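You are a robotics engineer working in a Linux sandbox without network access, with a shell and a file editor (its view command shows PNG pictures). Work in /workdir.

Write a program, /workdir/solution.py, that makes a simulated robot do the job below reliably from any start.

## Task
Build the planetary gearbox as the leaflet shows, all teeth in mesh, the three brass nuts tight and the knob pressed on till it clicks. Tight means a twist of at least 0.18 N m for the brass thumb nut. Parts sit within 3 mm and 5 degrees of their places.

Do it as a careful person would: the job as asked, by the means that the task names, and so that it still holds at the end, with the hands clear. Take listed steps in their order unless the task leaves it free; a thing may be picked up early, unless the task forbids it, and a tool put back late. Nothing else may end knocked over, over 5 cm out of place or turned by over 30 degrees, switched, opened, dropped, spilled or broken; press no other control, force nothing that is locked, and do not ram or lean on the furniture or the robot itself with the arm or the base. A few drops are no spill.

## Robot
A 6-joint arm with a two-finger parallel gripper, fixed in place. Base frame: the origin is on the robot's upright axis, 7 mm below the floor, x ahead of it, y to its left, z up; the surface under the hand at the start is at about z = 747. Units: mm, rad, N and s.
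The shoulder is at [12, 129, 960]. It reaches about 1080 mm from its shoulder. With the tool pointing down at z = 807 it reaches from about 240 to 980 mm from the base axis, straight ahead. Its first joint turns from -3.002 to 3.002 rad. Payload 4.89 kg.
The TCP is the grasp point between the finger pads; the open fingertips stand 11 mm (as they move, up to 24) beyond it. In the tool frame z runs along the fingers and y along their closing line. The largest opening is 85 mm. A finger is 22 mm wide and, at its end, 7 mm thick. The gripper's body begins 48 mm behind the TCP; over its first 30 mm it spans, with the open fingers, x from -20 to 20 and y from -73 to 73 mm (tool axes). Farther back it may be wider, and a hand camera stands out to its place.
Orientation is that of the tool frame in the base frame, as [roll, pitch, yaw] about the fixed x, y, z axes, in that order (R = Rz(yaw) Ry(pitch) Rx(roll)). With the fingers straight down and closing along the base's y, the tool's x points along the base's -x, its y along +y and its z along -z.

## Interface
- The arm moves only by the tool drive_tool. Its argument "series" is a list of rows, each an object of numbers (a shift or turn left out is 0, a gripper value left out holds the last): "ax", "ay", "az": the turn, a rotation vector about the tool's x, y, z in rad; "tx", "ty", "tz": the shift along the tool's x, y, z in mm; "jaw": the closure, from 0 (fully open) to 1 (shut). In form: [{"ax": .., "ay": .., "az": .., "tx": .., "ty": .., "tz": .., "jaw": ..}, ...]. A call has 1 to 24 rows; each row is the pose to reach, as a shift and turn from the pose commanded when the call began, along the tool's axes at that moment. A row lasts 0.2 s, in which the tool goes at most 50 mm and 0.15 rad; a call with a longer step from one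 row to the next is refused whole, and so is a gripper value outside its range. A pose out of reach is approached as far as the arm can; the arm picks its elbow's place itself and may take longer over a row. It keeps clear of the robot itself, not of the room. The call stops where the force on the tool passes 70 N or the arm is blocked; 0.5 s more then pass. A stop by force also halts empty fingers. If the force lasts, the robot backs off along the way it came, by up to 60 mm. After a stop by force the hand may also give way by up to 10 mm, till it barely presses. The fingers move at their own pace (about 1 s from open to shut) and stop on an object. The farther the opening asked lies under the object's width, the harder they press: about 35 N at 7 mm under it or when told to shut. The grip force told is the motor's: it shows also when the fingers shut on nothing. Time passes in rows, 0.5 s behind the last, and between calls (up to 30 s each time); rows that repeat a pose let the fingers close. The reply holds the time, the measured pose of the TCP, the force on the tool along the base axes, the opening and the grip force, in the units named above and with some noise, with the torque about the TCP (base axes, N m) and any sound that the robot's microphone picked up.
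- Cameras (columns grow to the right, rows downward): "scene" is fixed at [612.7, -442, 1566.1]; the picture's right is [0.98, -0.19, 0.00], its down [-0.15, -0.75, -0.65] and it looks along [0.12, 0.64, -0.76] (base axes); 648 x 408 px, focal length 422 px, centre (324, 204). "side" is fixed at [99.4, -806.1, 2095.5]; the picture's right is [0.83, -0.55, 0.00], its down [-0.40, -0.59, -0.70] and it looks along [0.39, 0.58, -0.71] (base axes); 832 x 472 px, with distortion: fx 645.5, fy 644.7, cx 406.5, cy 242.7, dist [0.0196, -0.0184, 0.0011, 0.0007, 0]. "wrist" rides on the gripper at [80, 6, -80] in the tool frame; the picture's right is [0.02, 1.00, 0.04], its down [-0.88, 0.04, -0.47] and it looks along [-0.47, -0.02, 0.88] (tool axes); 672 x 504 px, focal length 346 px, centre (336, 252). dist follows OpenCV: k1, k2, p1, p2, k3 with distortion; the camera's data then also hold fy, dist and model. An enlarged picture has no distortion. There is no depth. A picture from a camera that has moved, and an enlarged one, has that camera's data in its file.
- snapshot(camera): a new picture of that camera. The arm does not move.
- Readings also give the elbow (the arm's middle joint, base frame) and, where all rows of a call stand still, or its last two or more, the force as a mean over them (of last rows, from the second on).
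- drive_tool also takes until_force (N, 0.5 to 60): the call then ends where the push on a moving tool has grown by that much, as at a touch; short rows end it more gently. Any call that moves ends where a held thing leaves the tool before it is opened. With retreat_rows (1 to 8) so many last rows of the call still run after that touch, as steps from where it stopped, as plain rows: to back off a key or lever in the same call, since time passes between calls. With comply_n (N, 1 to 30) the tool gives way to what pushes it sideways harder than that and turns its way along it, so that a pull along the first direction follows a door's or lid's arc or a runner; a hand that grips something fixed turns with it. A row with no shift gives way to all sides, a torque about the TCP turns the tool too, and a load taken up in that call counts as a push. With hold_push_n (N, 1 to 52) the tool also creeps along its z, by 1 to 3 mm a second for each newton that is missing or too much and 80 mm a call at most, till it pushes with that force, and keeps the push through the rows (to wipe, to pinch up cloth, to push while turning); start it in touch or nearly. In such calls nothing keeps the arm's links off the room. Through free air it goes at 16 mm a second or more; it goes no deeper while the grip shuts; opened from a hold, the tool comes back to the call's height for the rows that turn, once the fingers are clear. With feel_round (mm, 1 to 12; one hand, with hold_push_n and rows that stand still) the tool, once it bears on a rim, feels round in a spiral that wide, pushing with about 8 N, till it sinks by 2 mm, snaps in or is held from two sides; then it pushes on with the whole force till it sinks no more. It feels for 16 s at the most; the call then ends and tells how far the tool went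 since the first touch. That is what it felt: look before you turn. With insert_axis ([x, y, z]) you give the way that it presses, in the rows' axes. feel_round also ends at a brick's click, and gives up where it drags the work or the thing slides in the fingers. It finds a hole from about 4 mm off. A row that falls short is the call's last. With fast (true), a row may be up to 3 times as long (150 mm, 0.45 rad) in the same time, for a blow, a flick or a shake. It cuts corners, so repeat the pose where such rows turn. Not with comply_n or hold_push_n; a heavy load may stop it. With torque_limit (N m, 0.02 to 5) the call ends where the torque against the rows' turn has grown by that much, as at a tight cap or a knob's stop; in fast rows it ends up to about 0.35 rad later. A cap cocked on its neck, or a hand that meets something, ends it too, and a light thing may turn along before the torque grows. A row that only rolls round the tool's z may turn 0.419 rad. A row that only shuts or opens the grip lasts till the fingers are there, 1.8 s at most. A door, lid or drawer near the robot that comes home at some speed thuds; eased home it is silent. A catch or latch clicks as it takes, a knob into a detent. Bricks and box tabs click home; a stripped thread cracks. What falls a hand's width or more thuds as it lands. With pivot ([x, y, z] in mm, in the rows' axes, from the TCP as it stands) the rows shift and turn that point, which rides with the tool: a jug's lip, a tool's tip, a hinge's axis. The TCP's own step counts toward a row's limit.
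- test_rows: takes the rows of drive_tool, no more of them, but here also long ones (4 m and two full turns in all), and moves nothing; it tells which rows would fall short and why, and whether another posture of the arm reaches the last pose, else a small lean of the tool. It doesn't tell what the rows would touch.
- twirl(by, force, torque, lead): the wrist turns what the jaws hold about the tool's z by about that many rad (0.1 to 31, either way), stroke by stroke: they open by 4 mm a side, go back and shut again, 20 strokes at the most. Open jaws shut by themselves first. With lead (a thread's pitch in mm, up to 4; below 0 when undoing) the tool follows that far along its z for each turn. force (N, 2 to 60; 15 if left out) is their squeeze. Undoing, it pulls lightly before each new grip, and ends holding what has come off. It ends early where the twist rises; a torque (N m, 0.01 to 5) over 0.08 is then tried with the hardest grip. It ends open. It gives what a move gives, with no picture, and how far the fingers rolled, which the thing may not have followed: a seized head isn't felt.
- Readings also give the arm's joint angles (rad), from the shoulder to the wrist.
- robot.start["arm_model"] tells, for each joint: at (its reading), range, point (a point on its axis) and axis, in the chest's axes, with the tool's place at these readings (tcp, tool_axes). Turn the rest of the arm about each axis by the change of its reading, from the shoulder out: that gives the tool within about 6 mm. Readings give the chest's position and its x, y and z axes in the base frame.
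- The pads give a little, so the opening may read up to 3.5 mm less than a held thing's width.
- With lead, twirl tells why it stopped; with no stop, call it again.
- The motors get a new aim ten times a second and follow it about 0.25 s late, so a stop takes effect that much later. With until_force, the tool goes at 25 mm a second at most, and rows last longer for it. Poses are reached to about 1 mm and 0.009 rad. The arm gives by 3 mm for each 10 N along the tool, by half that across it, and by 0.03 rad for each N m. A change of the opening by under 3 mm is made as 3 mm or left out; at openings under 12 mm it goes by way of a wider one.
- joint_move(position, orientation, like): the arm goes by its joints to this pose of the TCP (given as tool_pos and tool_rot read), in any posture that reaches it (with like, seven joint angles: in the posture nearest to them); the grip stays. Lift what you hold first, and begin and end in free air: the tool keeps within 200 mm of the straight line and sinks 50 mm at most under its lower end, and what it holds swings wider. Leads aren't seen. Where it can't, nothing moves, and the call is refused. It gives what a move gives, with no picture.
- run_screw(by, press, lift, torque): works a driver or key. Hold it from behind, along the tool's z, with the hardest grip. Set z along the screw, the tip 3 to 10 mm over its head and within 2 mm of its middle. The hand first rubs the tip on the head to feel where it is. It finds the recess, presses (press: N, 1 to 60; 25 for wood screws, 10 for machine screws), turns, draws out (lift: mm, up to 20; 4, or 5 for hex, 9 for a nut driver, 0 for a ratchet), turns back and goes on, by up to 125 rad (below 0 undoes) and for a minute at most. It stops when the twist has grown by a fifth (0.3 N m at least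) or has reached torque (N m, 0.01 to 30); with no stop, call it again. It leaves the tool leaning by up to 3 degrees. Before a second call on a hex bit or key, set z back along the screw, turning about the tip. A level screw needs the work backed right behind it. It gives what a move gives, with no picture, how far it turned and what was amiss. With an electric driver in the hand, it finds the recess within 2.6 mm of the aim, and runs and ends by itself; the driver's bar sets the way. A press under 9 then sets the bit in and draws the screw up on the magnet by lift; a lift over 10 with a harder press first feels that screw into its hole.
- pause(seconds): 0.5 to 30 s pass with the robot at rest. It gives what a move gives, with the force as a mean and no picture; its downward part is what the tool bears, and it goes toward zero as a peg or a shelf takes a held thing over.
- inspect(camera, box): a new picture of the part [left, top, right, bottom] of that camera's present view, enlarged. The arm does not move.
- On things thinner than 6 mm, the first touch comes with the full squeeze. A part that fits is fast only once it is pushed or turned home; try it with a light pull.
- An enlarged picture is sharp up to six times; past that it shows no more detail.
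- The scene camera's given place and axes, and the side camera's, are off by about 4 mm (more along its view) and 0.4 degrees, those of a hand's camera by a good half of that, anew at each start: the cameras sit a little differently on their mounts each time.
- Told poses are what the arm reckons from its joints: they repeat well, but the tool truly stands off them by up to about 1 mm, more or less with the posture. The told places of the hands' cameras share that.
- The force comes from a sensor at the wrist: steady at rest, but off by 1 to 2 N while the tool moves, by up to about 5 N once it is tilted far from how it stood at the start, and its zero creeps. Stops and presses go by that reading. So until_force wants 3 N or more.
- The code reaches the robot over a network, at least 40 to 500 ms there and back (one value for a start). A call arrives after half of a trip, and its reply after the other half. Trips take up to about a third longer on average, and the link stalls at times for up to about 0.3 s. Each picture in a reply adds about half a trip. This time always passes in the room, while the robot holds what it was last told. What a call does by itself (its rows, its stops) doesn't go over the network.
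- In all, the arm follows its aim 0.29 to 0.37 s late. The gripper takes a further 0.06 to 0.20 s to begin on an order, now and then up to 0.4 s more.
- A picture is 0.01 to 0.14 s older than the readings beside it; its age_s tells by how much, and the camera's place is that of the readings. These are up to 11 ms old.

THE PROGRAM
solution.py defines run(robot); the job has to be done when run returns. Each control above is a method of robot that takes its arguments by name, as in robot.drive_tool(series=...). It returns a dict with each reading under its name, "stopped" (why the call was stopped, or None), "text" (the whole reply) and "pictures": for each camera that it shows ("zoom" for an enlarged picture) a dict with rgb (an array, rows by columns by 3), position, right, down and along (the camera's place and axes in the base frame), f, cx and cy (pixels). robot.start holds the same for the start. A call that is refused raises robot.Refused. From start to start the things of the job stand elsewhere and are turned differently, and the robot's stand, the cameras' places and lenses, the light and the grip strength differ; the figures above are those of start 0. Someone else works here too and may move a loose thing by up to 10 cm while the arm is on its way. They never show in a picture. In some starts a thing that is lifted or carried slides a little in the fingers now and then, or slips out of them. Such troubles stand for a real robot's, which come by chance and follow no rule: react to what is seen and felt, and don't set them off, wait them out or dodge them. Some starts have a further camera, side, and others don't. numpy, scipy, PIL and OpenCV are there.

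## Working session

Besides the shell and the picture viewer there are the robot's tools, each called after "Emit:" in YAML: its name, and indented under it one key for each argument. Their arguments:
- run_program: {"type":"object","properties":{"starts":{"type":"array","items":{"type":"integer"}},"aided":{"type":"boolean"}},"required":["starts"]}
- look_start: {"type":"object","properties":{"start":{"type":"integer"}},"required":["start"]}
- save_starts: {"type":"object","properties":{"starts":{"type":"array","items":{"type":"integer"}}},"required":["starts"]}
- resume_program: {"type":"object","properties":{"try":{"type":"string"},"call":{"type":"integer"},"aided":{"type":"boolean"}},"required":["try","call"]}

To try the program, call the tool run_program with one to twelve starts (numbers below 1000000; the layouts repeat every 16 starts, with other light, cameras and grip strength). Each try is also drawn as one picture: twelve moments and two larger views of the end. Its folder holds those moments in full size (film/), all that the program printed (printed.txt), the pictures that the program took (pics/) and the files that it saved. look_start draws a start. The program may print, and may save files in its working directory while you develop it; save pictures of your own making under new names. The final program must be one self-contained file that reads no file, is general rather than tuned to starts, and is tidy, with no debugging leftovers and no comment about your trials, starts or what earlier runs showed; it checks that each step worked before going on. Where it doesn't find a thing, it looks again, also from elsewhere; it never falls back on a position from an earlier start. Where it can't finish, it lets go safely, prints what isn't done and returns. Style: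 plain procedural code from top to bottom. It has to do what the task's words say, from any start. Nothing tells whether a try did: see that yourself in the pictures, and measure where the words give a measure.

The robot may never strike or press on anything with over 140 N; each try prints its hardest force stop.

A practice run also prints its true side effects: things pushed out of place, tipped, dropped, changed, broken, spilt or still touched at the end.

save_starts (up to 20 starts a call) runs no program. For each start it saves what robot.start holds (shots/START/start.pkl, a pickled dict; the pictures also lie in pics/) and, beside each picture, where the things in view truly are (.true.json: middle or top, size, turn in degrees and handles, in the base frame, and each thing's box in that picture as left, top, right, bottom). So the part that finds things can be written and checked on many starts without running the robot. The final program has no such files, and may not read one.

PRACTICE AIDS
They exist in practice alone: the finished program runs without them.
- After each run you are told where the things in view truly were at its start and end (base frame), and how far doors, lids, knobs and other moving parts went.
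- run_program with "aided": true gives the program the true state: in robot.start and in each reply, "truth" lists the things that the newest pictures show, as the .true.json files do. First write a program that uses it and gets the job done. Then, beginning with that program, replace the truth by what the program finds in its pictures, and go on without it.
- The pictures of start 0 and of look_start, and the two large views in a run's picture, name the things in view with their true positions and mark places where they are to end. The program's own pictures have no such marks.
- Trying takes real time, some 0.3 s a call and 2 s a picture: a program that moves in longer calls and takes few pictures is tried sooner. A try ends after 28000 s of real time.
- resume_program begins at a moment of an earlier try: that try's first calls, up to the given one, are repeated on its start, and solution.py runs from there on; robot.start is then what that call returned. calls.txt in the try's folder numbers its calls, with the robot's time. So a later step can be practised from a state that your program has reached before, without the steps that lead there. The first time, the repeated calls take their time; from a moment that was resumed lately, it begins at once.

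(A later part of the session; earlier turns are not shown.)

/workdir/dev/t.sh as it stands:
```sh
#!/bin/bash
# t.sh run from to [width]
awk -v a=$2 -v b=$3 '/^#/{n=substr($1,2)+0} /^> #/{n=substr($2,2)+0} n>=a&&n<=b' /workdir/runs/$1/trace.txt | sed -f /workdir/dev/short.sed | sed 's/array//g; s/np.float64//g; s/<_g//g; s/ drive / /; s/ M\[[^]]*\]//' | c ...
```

```bash
cd /workdir && cat src/e_job.py
```

```text
# ---------------------------------------------------------------- picking parts up

# Where each kind is gripped: the width there, the height of the middle of the contact, how far the
# fingertips reach past it, its place ahead of and to the left of the part's axis, and the turn
# from one such grip to the next.
GRIPS = {
    'ring': dict(width=16.5, level=10.5, depth=4.0, ahead=0, left=67.8, turn=2 * np.pi / TEETH['ring']),
    'sun': dict(width=12.0, level=31.0, depth=6.0, ahead=0, left=0, turn=np.pi / 12),
    'planet': dict(width=22.0, level=17.5, depth=3.5, ahead=0, left=0, turn=np.pi / 12),
    'carrier': dict(width=20.0, level=5.0, depth=3.2, ahead=30, left=0, turn=2 * np.pi / 3),
    'nut': dict(width=25.4, level=11.0, depth=4.5, ahead=0, left=0, turn=np.pi / 12),
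    'bush': dict(width=26.0, level=11.0, depth=3.5, ahead=4, left=0, turn=np.pi / 12),
    'knob': dict(width=38.0, level=20.0, depth=6.0, ahead=0, left=0, turn=np.pi / 3),
}
# A second place to grip a part that has fallen.
SPARE_GRIPS = {
    'sun': dict(width=22.0, level=17.0, depth=4.0),
    'planet': dict(width=50.0, level=6.0, depth=5.5),
    'nut': dict(width=14.4, level=2.5, depth=2.4),
    'bush': dict(width=18.1, level=2.2, depth=2.0),
    'knob': dict(width=22.1, level=6.0, depth=5.0),
}
# How much wider than a part the fingers open for it.
SLACK = 8.0
# How far the hand can lean near the bench, with its camera above and below.
LEAN_BACK, LEAN_AHEAD = np.radians(56), np.radians(41)
UPRIGHT = np.radians(14)


def standing_lean(hold):
    """The lean of the hand at which a part held like this stands upright."""
    return np.arctan2(-hold[0, 2], -hold[2, 2])


def grips(kind, pose, any_way):
    """The tool poses that grip the part, each with its width and how awkward it is: square to the
    part as it is mounted, or any way that serves to move it and turn it upright."""
    fallen = any_way and kind in COMPACT and (tilt_of(pose) > 0.05 or pose[2, 3] > now['bench'] + 3)
    places = [GRIPS[kind]] + ([dict(GRIPS[kind], **SPARE_GRIPS[kind])] if fallen else [])
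    offsets = [(a, d) for a in (0, -4, 4, -7, 7) for d in (0, 3, -1.5, -3, -4.5)] if any_way else [(0, 0), (-4, 0), (4, 0)]
    for rank, grip in enumerate(places):
        width, level, depth, ahead, left = (now['scale'] * grip[key] for key in ('width', 'level', 'depth', 'ahead', 'left'))
        for spin in np.arange(0, 2 * np.pi - 0.01, np.pi / 18 if fallen else grip['turn']):
            frame = pose @ turn(z=spin) @ shift(0 if fallen else ahead, left, level)
            for lean in np.radians(np.arange(-180, 180, 4)) if any_way else (0.0,):
                tool = frame @ turn(y=-lean) @ DOWN
                slant = np.arctan2(-tool[2, 0], -tool[2, 2])
                if abs(tool[2, 1]) > 0.5 or abs(slant) > LEAN_AHEAD or swivel(tool) > 2.1:
                    continue
                left_over = abs(lean - np.clip(lean, -LEAN_BACK, LEAN_AHEAD))
                awkward = 1.2 * swivel(tool) ** 2 + 4 * abs(slant) + 8 * abs(tool[2, 1]) + 2 * rank
                awkward += 10 * (1 + left_over) * max(left_over, 0.2)
                for aside, deeper in offsets:
                    if depth + deeper > -0.3 * depth:
                        cost = awkward + 0.5 * abs(aside) - (0.2 if deeper > 0 else 0.8) * deeper
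                        yield tool @ shift(aside, 0, depth + deeper - fingertip(width)), width, cost


def best_grip(part, any_way):
    """The grip with the most room round it that the arm can reach, as (tool, width), or None."""
    own = points_of([part])
    around = points_of([thing for thing in beside(part[1][:3, 3], 260 if any_way else 200) if thing is not part])
    best, best_score = None, -np.inf
    for tool, width, awkward in sorted(grips(*part, any_way), key=lambda grip: grip[2]):
        if 6 - awkward <= best_score:
            break
        if not reachable(shift(z=35) @ tool, 4) or lowest(tool, width) < own[:, 2].min() + 0.6:
            continue
        if any_way and gaps(tool, width + 4, own).min() < 0.7:
            continue
        room = gaps(tool, width + SLACK, around).min(initial=6)
        score = room + 10 * min(room - 0.7, 0) - awkward
        if room > (-2 if any_way else -0.5) and score > best_score:
            best, best_score = (tool, width), score
    return best


def check_hold():
    """Measures how the part sits in the fingers. One picture tells little about its distance, so
    the part is taken to sit as deep as before unless it has plainly slid."""
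    if not now['held']:
        return False
    kind, hold = now['held']
    views, others = [look_at(kind, now['tool'] @ hold, 8)], list(now['built'].values())
    pose, frame = now['tool'] @ hold, now['tool'] @ shift(z=20)
    seen, matched = fit(kind, pose, views, (1, 1, 0.15, 0.003, 0.006, 0.1), others=others, frame=frame)
    change = inverse(pose) @ seen
    if matched > 0.7 and np.linalg.norm(change[:3, 3]) < 0.9:
        seen = pose @ shift(*0.7 * change[:3, 3]) @ turn(*rotvec(change))
    else:
        for sunk, tipped in (0, 0), (4, 0), (8, 0), (2, 0.2), (2, -0.2), (2, 0.45), (2, -0.45):
            guess = frame @ shift(z=sunk) @ turn(y=tipped) @ inverse(frame) @ pose
            guess = search(kind, turns_of(kind, guess) if kind in COMPACT else [guess], views, 8, others)[0]
            other, score = fit(kind, guess, views, (4, 1, 4, 0.01, 0.2, 0.2), WIDER, others, frame)
            if score > matched + 0.04:
                seen, matched = other, score
    if matched > MATCH:
        now['held'] = kind, inverse(now['tool']) @ seen
    return matched > MATCH


def pick(part, tool, width):
    """Grips the part and lifts it off. A last look from just above tells whether it is still there."""
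    kind, pose = part
    up = unit([0, 0, 1] - tool[2, 1] * tool[:3, 1])
    above = shift(*up / up[2] * (points_of([part])[:, 2].max() + 5 - lowest(tool, width)))
    if travel(within_reach(above @ tool, 2), width + SLACK):
        return
    views, others = [look_at(kind, pose, 6)], [thing for thing in beside(pose[:3, 3]) if thing is not part]
    seen, matched = best_of(fit(kind, pose, views, LYING, widths, others) for widths in (WIDTHS, WIDER))
    if matched < 0.45:
        return
    tool = shift(*middle_of(kind, seen) - middle_of(kind, pose)) @ tool
    go(within_reach(above @ tool, 2), rest=0)
    if go(tool, step=5, until_force=7) and now['tool'][2, 3] > tool[2, 3] + 2.5:
        return
    set_fingers(0)
    if abs(now['opening'] - width) > 4.5:
        set_fingers(max(now['opening'] + 5, width + SLACK))
        return
    forget(part)
    now.update(held=(kind, inverse(now['tool']) @ seen), gripped_at=now['opening'])
    go(within_reach(shift(z=20) @ now['aim'], 3), step=10, rest=0)


def put_down():
    """Sets the held part on a free place of the bench, as nearly upright as the hand can turn it."""
    kind, hold = now['held']
    lean = np.clip(standing_lean(hold), -LEAN_BACK, LEAN_AHEAD)
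    around, base, best, best_score = points_of(things())[::3], now['base'][:3, 3], None, -np.inf
    for site in [a + share * (b - a) for a in now['sites'] for b in now['sites'] for share in (0.25, 0.5)]:
        tool = hand(site, outward(site), lean)
        tool = shift(*(site - middle_of(kind, tool @ hold))[:2], site[2] - lowest(tool, now['opening'], now['held'])) @ tool
        room = min(np.hypot(*(around - site).T[:2]).min() - SHAPES[kind]['radius'], 3 * gaps(tool, 60, around).min(), 55)
        beyond = apart(apply(tool, [0, 0, -150]), now['shoulder']) - apart(base, now['shoulder'])
        beyond = max(beyond - 30, apart(site, now['shoulder']) - apart(base, now['shoulder']), 0)
        score = room - 0.5 * beyond - 100 * (not reachable(tool, 30)) - 0.03 * (apart(site, now['tool'][:3, 3]) + apart(site, base))
        if score > best_score:
            best, best_score = tool, score
    travel(shift(z=14) @ best)
    if now['held']:
        go(shift(z=-4) @ best, step=3, rest=0, until_force=5)
        now['loose'].append((kind, standing(middle_of(kind, now['tool'] @ hold), yaw_of(now['tool'] @ hold))))
        now['held'] = None
        set_fingers(now['opening'] + 12)
        withdraw()


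def fetch(part):
    """Picks the part up; returns whether it is held fit for mounting. One that is out of straight
    reach or has fallen over is gripped as it comes, to be put down on a better place."""
    square = best_grip(part, False) if tilt_of(part[1]) < 2 * UPRIGHT else None
    grip = square or best_grip(part, True)
    if grip:
        pick(part, *grip)
    return check_hold() and bool(square) and held_square()


def held_square():
    return tilt_of(DOWN @ now['held'][1]) < UPRIGHT


def recover():
    """Empties the hand after a setback, looks for whatever has gone astray and checks the work."""
    if now['held']:
        put_down()
    let_go()
    if missing():
        find_missing(np.r_[now['tool'][:2, 3], now['bench']])
    hover(now['base'][:3, 3], 145 if missing() else 110)
    if check_base():
        measure_gears()
        return True
    return bool(measure_base())


# ---------------------------------------------------------------- building

STEPS = [('ring', 0), ('sun', 0), ('planet', 0), ('planet', 1), ('planet', 2), ('carrier', 0),
         ('nut', 0), ('nut', 1), ('nut', 2), ('bush', 0), ('knob', 0)]
# For each kind: the level of its seat, how far above that it meets its post or rim, how near to
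# the seat it gets by just being lowered, and the turn from one way it fits to the next.
SEATS = {
    'ring': dict(level=FLOOR, meets=4.0, home=2.0, turn=np.pi / 24),
    'sun': dict(level=FLOOR, meets=10.6, home=2.0, turn=2 * np.pi / TEETH['sun']),
    'planet': dict(level=FLOOR, meets=41.7, home=2.0, turn=2 * np.pi / TEETH['planet']),
    'carrier': dict(level=SHOULDER, meets=18.7, home=2.0, turn=2 * np.pi / 3),
    'nut': dict(level=SHOULDER + 8, meets=10.7, home=8.8, turn=np.pi / 12),
    'bush': dict(level=SHOULDER + 2.95, meets=25.0, home=2.0, turn=np.pi / 12),
    'knob': dict(level=FLOOR + 40.55, meets=10.4, home=4.0, turn=np.pi / 3),
}
# Twists in N m: where a nut has run down, the least that counts as tight, and what it is given.
SNUG, TIGHT, FIRM = 0.08, 0.18, 0.23


def stud_direction(number):
    return yaw_of(now['base']) + 2 * np.pi * number / 3


def tooth_phase(kind, number):
    """The phase, over one tooth, that the ring or the sun asks of the planet on this stud."""
    sense = 1 if kind == 'ring' else -1
    return wrap(sense * TEETH[kind] * (yaw_of(now['built'][kind, 0][1]) - stud_direction(number)))


def seat(step):
    """The pose in which the part of this step belongs; gears are turned so that their teeth mesh."""
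    kind, number = step
    spin = 0.0
    if kind == 'sun':
        spin = -tooth_phase('ring', 0) / TEETH['sun']
    elif kind == 'planet':
        ring, sun = tooth_phase('ring', number), tooth_phase('sun', number)
        spin = (ring + wrap(sun - ring) / 2) / TEETH['planet']
    elif kind == 'knob':
        spin = yaw_of(now['built']['sun', 0][1]) - stud_direction(0)
    place = now['scale'] * np.array([STUD_CIRCLE if kind in ('planet', 'nut') else 0, 0, SEATS[kind]['level']])
    return now['base'] @ turn(z=2 * np.pi * number / 3) @ shift(*place) @ turn(z=spin)


def best_seat(step, like=None):
    """Of all the ways the held part fits, the one that leaves the fingers the most room, or the one
    nearest to the pose like."""
    poses = [seat(step) @ turn(z=spin) for spin in np.arange(0, 2 * np.pi - 0.01, SEATS[step[0]]['turn'])]
    if like is not None:
        return min(poses, key=lambda pose: abs(wrap(yaw_of(pose) - yaw_of(like))))
    around = points_of(now['built'].values())

    def cost(pose):
        tool = pose @ inverse(now['held'][1])
        crowded = np.log(np.exp(-gaps(tool, now['opening'] + 5, around)).sum() + 0.05)
        return crowded + swivel(tool) ** 2 + 100 * max(0, swivel(tool) - 1.6)

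    return min(poses, key=cost)


def height_over(pose):
    return (now['tool'] @ now['held'][1])[2, 3] - pose[2, 3] if now['held'] else np.inf


def press(tool, force):
    """Lowers the tool toward a pose, and past it, till it meets this force."""
    go(shift(z=-2 - 0.5 * force) @ tool, step=3 if force < 20 else 2, rest=0, until_force=force)


def wiggle(tool, radius, rock):
    """Keeps a light push on the held part while it circles and rocks a little about its axis."""
    level = at_height(tool, now['aim'][2, 3])
    axis = shift(*(level @ now['held'][1])[:3, 3])
    rock *= min(1, 22 / SHAPES[now['held'][0]]['radius'])
    poses = [shift(*radius * heading(a)) @ axis @ turn(z=rock * np.sin(1.5 * a)) @ inverse(axis) @ level
             for a in np.linspace(0, 4 * np.pi, 20)]
    drive(poses + [level] * 3, hold_push_n=7)


def insert(step):
    """Carries the held part over its seat and lowers it home. Returns whether it got there."""
    kind = step[0]
    goal, above = best_seat(step), shift(z=(SEATS[kind]['meets'] + 4.5) * now['scale'])
    home = SEATS[kind]['home'] * now['scale']
    tool = above @ goal @ inverse(now['held'][1])
    travel(at_height(tool, max(tool[2, 3], safe_height(tool))))
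    for _ in range(4):
        if not (now['held'] and check_base() and check_hold() and held_square()):
            return False
        goal = best_seat(step, now['tool'] @ now['held'][1])
        tool = goal @ inverse(now['held'][1])
        go(above @ tool, step=5, until_force=8)
        if now['held']:
            settle(above @ tool, now['held'][1][:3, 3])
        if now['held']:
            press(tool, 6)
        for size in (0.7, 1.0, 1.7):
            threaded = height_over(goal) < (SEATS[kind]['meets'] - 2) * now['scale']
            if now['held'] and height_over(goal) > home:
                wiggle(tool, min(size, 1.0) if threaded else size, 0.045 * size)
        if height_over(goal) <= home:
            return True
        if now['held']:
            go(above @ tool, step=4, until_force=12)
    return False


def twirl(point, torque, rounds):
    """Turns the nut stroke by stroke till it resists. The hand wanders as it twirls, so each round
    starts from the point afresh. Returns why the last round ended."""
    for _ in range(rounds):
        tool = hand(point, hand_yaw(now['aim']))
        if not go(tool, step=3, until_force=10):
            settle(tool)
        stopped = read(now['robot'].twirl(by=31, force=15, torque=torque, lead=1.0))['stopped'] or ''
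        now['aim'] = now['tool']
        if 'nothing' in stopped:
            set_fingers(GRIPS['nut']['width'] * now['scale'] + 9)
        elif stopped:
            break
    return stopped


def nip(tool, squeeze):
    """Turns the nut in small steps till the twist is firm or the pads slip, bearing down on it so that
    the base doesn't turn along. Returns the least twist of the last three steps."""
    width = GRIPS['nut']['width'] * now['scale']
    go(tool)
    level, unloaded, twists = now['tool'][2, 3], now['twist'], [0.0]
    set_fingers(width - squeeze)
    drive([now['aim']] * 3, hold_push_n=9)
    while min(twists[-3:]) <= FIRM and now['tool'][2, 3] > level - 2.5 and len(twists) < 14:
        drive([now['aim'] @ turn(z=angle) for angle in (0.025, 0.05)], hold_push_n=9)
        twists.append(now['twist'] - unloaded)
    set_fingers(width + 9)
    return min(twists[-3:])


def tighten(step, pose):
    """Runs the nut at pose down its stud, gripped afresh on the stud's axis. Returns whether it is tight."""
    grip = GRIPS['nut']
    point = apply(seat(step), [0, 0, grip['level'] - grip['depth'] + fingertip(grip['width'])])
    if now['held']:
        now['held'] = None
        set_fingers(now['opening'] + 7)
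    else:
        across = outward(point) + wrap(stud_direction(step[1]) - outward(point), np.pi)
        travel(hand(point + [0, 0, 14 + (pose - seat(step))[2, 3]], across), grip['width'] * now['scale'] + 6)
    tool = hand(point, hand_yaw(now['aim']))
    twirl(point + [0, 0, 1], SNUG, 5)
    # A hard grip shakes the work, so lighter ones come first.
    if any(nip(tool, squeeze) > FIRM for squeeze in (3, 6, 12)):
        return True
    # Pads that slip under the push hold more without it.
    stopped = twirl(point, FIRM - 0.02, 3) + twirl(point, FIRM + 0.03, 1)
    return 'rose to the torque' in stopped or any(float(twist) > TIGHT for twist in re.findall(r'([0-9.]+) N m', stopped))


def press_knob(step):
    """Lets go of the knob and presses on its top with the shut fingertips till it clicks."""
    let_go()
    top = apply(seat(step), [0, 0, SHAPES['knob']['height'] * now['scale'] + fingertip(0)])
    tool = hand(top, outward(top))
    travel(shift(z=14) @ tool)
    set_fingers(0)
    for force in (30, 45, 60, 60):
        if not now['clicked']:
            press(tool, force)
    go(shift(z=14) @ tool, step=6)
    return now['clicked']


def check_work(step, pose):
    """Looks the work over. The part just let go at pose counts as built if it sits in its seat."""
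    kind, goal = step[0], seat(step)
    hover(goal[:3, 3], 110)
    pose = shift(*goal[:3, 3]) @ turn(z=yaw_of(pose))
    pose, matched = locate(kind, pose, [look_at(kind, pose, 6)], 1, SEATED, list(now['built'].values()))
    if matched < MATCH or apart(pose[:3, 3], goal[:3, 3]) > 3.5 or abs(pose[2, 3] - goal[2, 3]) > 2:
        note(kind, pose)
        return False
    now['built'][step] = kind, pose
    if kind in ('sun', 'planet'):
        measure_gears()
    if kind == 'bush':
        sun = now['built']['sun', 0][1]
        views = [look(apply(sun, [0, 0, 47 * now['scale']]), 10)]
        hexagons = (fit('sun', sun @ turn(z=spin), views, SEATED, others=mounted(('sun', 0))) for spin in (0, np.pi / 6))
        now['built']['sun', 0] = 'sun', best_of(hexagons)[0]
    return True


def on_seat(step, pose):
    """Whether a loose part already sits where lowering it would bring it."""
    x, y, z = (pose - seat(step))[:3, 3]
    return np.hypot(x, y) < 2 and z < SEATS[step[0]]['home'] * now['scale'] and tilt_of(pose) < 0.12


def mount(step):
    """Does one step of the leaflet, starting it afresh after a setback. Returns whether it is done."""
    kind, now['clicked'] = step[0], False
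    for _ in range(12):
        part = find(kind)
        if part is None:
            return False
        if on_seat(step, part[1]) or fetch(part) and insert(step):
            forget(part)
            pose = now['tool'] @ now['held'][1] if now['held'] else part[1]
            fast = tighten(step, pose) if kind == 'nut' else press_knob(step) if kind == 'knob' else True
            let_go()
            if check_work(step, pose):
                return fast
        if not recover():
            return False
    return False


def run(robot):
    left = list(STEPS)
    try:
        if get_bearings(robot):
            while left and mount(left[0]):
                left.pop(0)
        if now['held']:
            put_down()
        withdraw()
        go(within_reach(shift(z=60) @ now['aim']), step=30)
    except robot.Refused as refusal:
        print('The robot refused a move:', refusal)
    if left:
        print('Not done:', ', '.join(f'{kind} {number + 1}' if COUNTS[kind] > 1 else kind for kind, number in left))
    else:
        print('The gearbox is built: teeth in mesh, nuts tight, knob clicked on.')
```

```bash
cd /workdir && dev/t.sh 028_start3012 25 75 200; cat runs/028_start3012/printed.txt | head -30
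```

```text
#25 t67.7 travel<viewpoints<find_missing [514.8,-249.2,1091.3] y2.639 F[-0.3,0.4,0.7] op0.0 g45.6  
  fit[76] bush best_of [27] [468.28,-333.66,741.46] yaw -0.72 tilt [0.0,-0.02] d [-0.1,-0.02,-0.01] m=0.96
  fit[77] bush recognise [27] [468.28,-333.66,741.46] yaw -0.44 tilt [0.0,-0.04] d [-0.0,0.0,-0.0] m=0.97
  fit[78] nut best_of [27] [468.39,-332.06,744.44] yaw -0.23 tilt [-1.65,-1.63] d [0.11,1.25,2.99] m=0.42
  fit[79] nut best_of [27] [468.33,-332.01,744.76] yaw 1.11 tilt [-1.33,-1.4] d [0.05,1.3,3.29] m=0.44
  fit[80] bush looks_right [27] [468.28,-333.61,741.35] yaw -0.13 tilt [0.05,-0.5] d [-0.01,0.05,-0.11] m=0.96
> #27 t67.7 recognise ('bush',([ 468.,-333., 756.]),'[468.28,-333.66,741.46] yaw -0.44 tilt [0.0,-0.04]')
  fit[82] nut best_of [28] [778.08,-7.35,741.45] yaw -2.78 tilt [-0.0,-0.01] d [0.05,0.04,-0.01] m=0.86
  fit[83] nut recognise [28] [778.09,-7.35,741.44] yaw -2.79 tilt [-0.0,-0.02] d [0.01,0.01,-0.02] m=0.85
> #28 t67.7 recognise ('nut',([771.,-12.,756.]),'[778.09,-7.35,741.44] yaw -2.79 tilt [-0.0,-0.02]')
> #28 t67.7 find_missing ((),[])
#29 t76.0 travel<hover<measure_base [606.1,-25.2,846.2] y-2.089 F[0.4,-0.2,0.3] op85.2 g0.1  
#32 t81.7 travel<hover<measure_base [606.5,-25.0,846.4] y1.995 F[0.0,0.0,0.7] op85.2 g0.2  
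#35 t85.5 travel<hover<measure_base [606.6,-25.0,846.4] y3.093 F[-0.9,-0.9,0.5] op85.2 g0.1  
  fit[90] base measure_base [30,31,33,34,36,37] [606.38,-25.21,740.86] yaw -15.03 tilt [0.01,-0.02] d [-0.06,-0.09,-0.34] m=0.50
  fit[91] base measure_base [30,31,33,34,36,37] [606.39,-25.21,740.86] yaw 74.97 tilt [0.01,-0.02] d [0.0,-0.0,-0.01] m=0.50
  fit[92] base measure_base [30,31,33,34,36,37] [606.39,-25.21,740.86] yaw 164.97 tilt [0.01,-0.02] d [-0.0,-0.0,0.0] m=0.50
  fit[93] base measure_base [30,31,33,34,36,37] [606.38,-25.21,740.87] yaw -105.04 tilt [-0.02,-0.01] d [-0.01,0.0,0.01] m=0.84
  fit[94] base measure_base [30] [606.48,-25.21,740.87] yaw -105.06 tilt [-0.03,0.0] d [0.1,-0.0,0.0] m=0.91
  fit[95] base measure_base [33] [606.2,-25.15,740.8] yaw -105.05 tilt [0.09,-0.01] d [-0.17,0.06,-0.07] m=0.87
  fit[96] base measure_base [36] [606.42,-25.24,740.95] yaw -105.01 tilt [0.01,0.01] d [0.04,-0.03,0.07] m=0.90
> #37 t85.5 measure_base [606.38,-25.21,740.87] yaw -105.04 tilt [0.0,0.0]
SNAP 37 start
> #37 t85.5 get_bearings (True,None)
#38 t92.0 travel<hover<find [672.9,227.5,856.1] y-2.787 F[-0.5,-0.9,0.0] op85.2 g0.0  
  fit[98] ring best_of [39] [672.7,226.91,741.47] yaw -0.77 tilt [0.04,-0.02] d [-0.03,-0.16,0.0] m=0.94
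> #39 t92.0 find ('ring','[672.7,226.91,741.47] yaw -0.77 tilt [0.04,-0.02]')
> #39 t92.0 on_seat False
> #39 t92.0 best_grip (False,'swivel 0.02 lean 0 spare 277')
#40 t95.8 travel<pick [645.3,284.7,784.4] y-2.709 F[-0.2,0.3,1.1] op23.6 g0.1  
  fit[100] ring best_of [41] [672.61,227.17,741.41] yaw -0.75 tilt [-0.01,-0.01] d [-0.09,0.26,-0.06] m=0.94
  fit[101] ring best_of [41] [672.61,227.17,741.41] yaw -0.75 tilt [-0.01,-0.01] d [-0.09,0.26,-0.07] m=0.94
#42 t97.2 go<pick [645.5,286.1,784.5] y-2.709 F[-0.4,0.2,1.0] op23.6 g0.1  
#43 t98.8 go<pick [645.3,285.9,771.0] y-2.709 F[-0.7,-0.3,1.0] op23.6 g0.1 {'until_force': 7} 
#44 t100.8 set_fingers<pick [645.2,286.0,771.1] y-2.702 F[-0.7,-0.3,0.9] op15.1 g84.9  
#45 t102.2 go<pick [645.2,285.4,791.0] y-2.702 F[-0.3,-0.5,0.5] op15.1 g85.1  
> #45 t102.2 pick ring [-0.35,-64.88,-29.73] yaw -25.94 tilt [0.22,-0.03] op 15.1
  fit[103] ring check_hold [46] [672.7,226.94,761.64] yaw -0.68 tilt [0.03,0.01] d [-0.07,0.4,0.05] m=0.95
> #46 t102.2 check_hold (True,'ring [-0.28,-64.61,-29.69] yaw -25.86 tilt [0.23,0.01] op 15.1')
> #46 t102.2 fetch True
#47 t106.1 travel<insert [602.9,38.8,844.9] y-3.082 F[-0.9,0.2,-0.3] op16.0 g84.7  
  fit[105] base check_base [48] [606.27,-24.97,740.9] yaw -104.95 tilt [-0.05,-0.01] d [-0.11,0.24,0.03] m=0.14
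> #48 t106.1 check_base (False,'[606.38,-25.21,740.87] yaw -105.04 tilt [0.0,0.0]')
> #48 t106.1 insert ((('ring',0),),False)
#49 t110.1 travel<put_down [609.4,247.1,786.1] y-2.824 F[-1.4,0.1,2.2] op16.0 g84.6  
#50 t112.3 go<put_down [609.3,246.5,774.1] y-2.827 F[-0.7,-0.4,1.0] op15.1 g85.1 {'until_force': 5} stopped in row 7 TOUCH
#51 t113.7 set_fingers<put_down [609.4,246.5,774.3] y-2.826 F[-0.5,-0.9,1.0] op26.9 g0.1  
#52 t115.3 go<withdraw<put_down [609.7,246.5,839.8] y-2.826 F[-0.6,-0.3,-0.1] op26.9 g0.1  
> #52 t115.3 put_down [609.7 246.5 839.8]
#53 t118.1 travel<hover<recover [607.0,-25.1,850.5] y3.098 F[-0.8,-0.7,1.1] op85.2 g0.1  
  fit[107] base check_base [54] [606.3,-24.75,740.84] yaw -106.10 tilt [0.04,-0.0] d [-0.07,0.45,-0.03] m=0.09
> #54 t118.1 check_base (False,'[606.38,-25.21,740.87] yaw -105.04 tilt [0.0,0.0]')
#55 t121.9 travel<hover<measure_base [607.0,-25.1,846.2] y-2.087 F[-0.5,-0.7,0.2] op85.2 g0.0  
#58 t127.5 travel<hover<measure_base [606.5,-25.5,846.3] y1.997 F[-0.7,-0.3,0.5] op85.2 g0.0  
#61 t131.5 travel<hover<measure_base [606.5,-25.7,846.3] y3.096 F[-0.7,-0.7,0.5] op85.2 g0.0  
  fit[114] base measure_base [56,57,59,60,62,63] [606.15,-25.91,740.85] yaw -14.38 tilt [0.05,-0.01] d [-0.22,-0.7,-0.02] m=0.09
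  fit[115] base measure_base [56,57,59,60,62,63] [606.33,-25.78,741.11] yaw 76.62 tilt [-0.03,0.02] d [-0.04,-0.58,0.24] m=0.09
  fit[116] base measure_base [56,57,59,60,62,63] [605.9,-25.71,741.1] yaw 164.64 tilt [-0.1,0.02] d [-0.48,-0.5,0.23] m=0.08
  fit[117] base measure_base [56,57,59,60,62,63] [605.68,-25.64,741.38] yaw -105.71 tilt [-0.12,0.07] d [-0.7,-0.43,0.5] m=0.09
  fit[118] base measure_base [56] [605.73,-25.65,741.37] yaw -105.69 tilt [0.01,0.01] d [0.05,-0.01,-0.0] m=0.08
  fit[119] base measure_base [59] [605.61,-25.68,741.44] yaw -105.78 tilt [0.03,0.0] d [-0.07,-0.04,0.06] m=0.14
  fit[120] base measure_base [62] [605.62,-25.65,741.48] yaw -105.83 tilt [-0.01,0.02] d [-0.06,-0.01,0.1] m=0.09
#64 t136.7 travel<hover<measure_base [606.3,-25.7,961.0] y3.095 F[-0.7,0.0,0.1] op85.2 g0.0  
#66 t141.9 travel<hover<measure_base [618.7,-50.1,845.7] y-2.127 F[-0.3,-0.1,0.3] op85.2 g0.0  
#69 t147.5 travel<hover<measure_base [619.1,-49.7,846.0] y1.953 F[-1.2,-0.4,0.8] op85.2 g0.0  
#72 t151.4 travel<hover<measure_base [619.3,-49.6,846.7] y3.053 F[-1.0,-0.3,1.2] op85.2 g0.0  
  fit[128] base measure_base [67,68,70,71,73,74] [620.27,-50.51,741.21] yaw -29.63 tilt [0.11,-0.22] d [1.23,-0.83,-0.16] m=0.47
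  fit[129] base measure_base [67,68,70,71,73,74] [620.27,-50.5,741.21] yaw 60.37 tilt [0.1,-0.21] d [-0.0,0.01,-0.01] m=0.47
  fit[130] base measure_base [67,68,70,71,73,74] [620.28,-50.49,741.22] yaw 150.36 tilt [0.12,-0.2] d [0.01,0.01,0.01] m=0.48
  fit[131] base measure_base [67,68,70,71,73,74] [620.22,-50.45,741.22] yaw -119.62 tilt [-0.01,-0.15] d [-0.06,0.04,0.0] m=0.78
  fit[132] base measure_base [67] [620.31,-50.21,741.25] yaw -119.60 tilt [-0.05,-0.03] d [0.09,0.24,0.03] m=0.89
  fit[133] base measure_base [70] [620.21,-50.57,740.88] yaw -119.63 tilt [0.1,-0.03] d [-0.0,-0.12,-0.34] m=0.88
  fit[134] base measure_base [73] [620.3,-50.74,741.02] yaw -119.60 tilt [0.01,0.04] d [0.09,-0.29,-0.2] m=0.89
> #74 t151.4 measure_base [620.22,-50.45,741.22] yaw -119.62 tilt [0.0,0.0]
SNAP 74 recover
> #74 t151.4 recover (True,None)
#75 t157.5 travel<hover<find [629.5,185.5,856.3] y-2.829 F[-1.2,0.1,0.3] op85.2 g0.0  
  fit[136] ring best_of [76] [629.49,185.31,741.22] yaw -7.27 tilt [0.05,0.01] d [0.14,-0.46,-0.25] m=0.94
The gearbox is built: teeth in mesh, nuts tight, knob clicked on.
```

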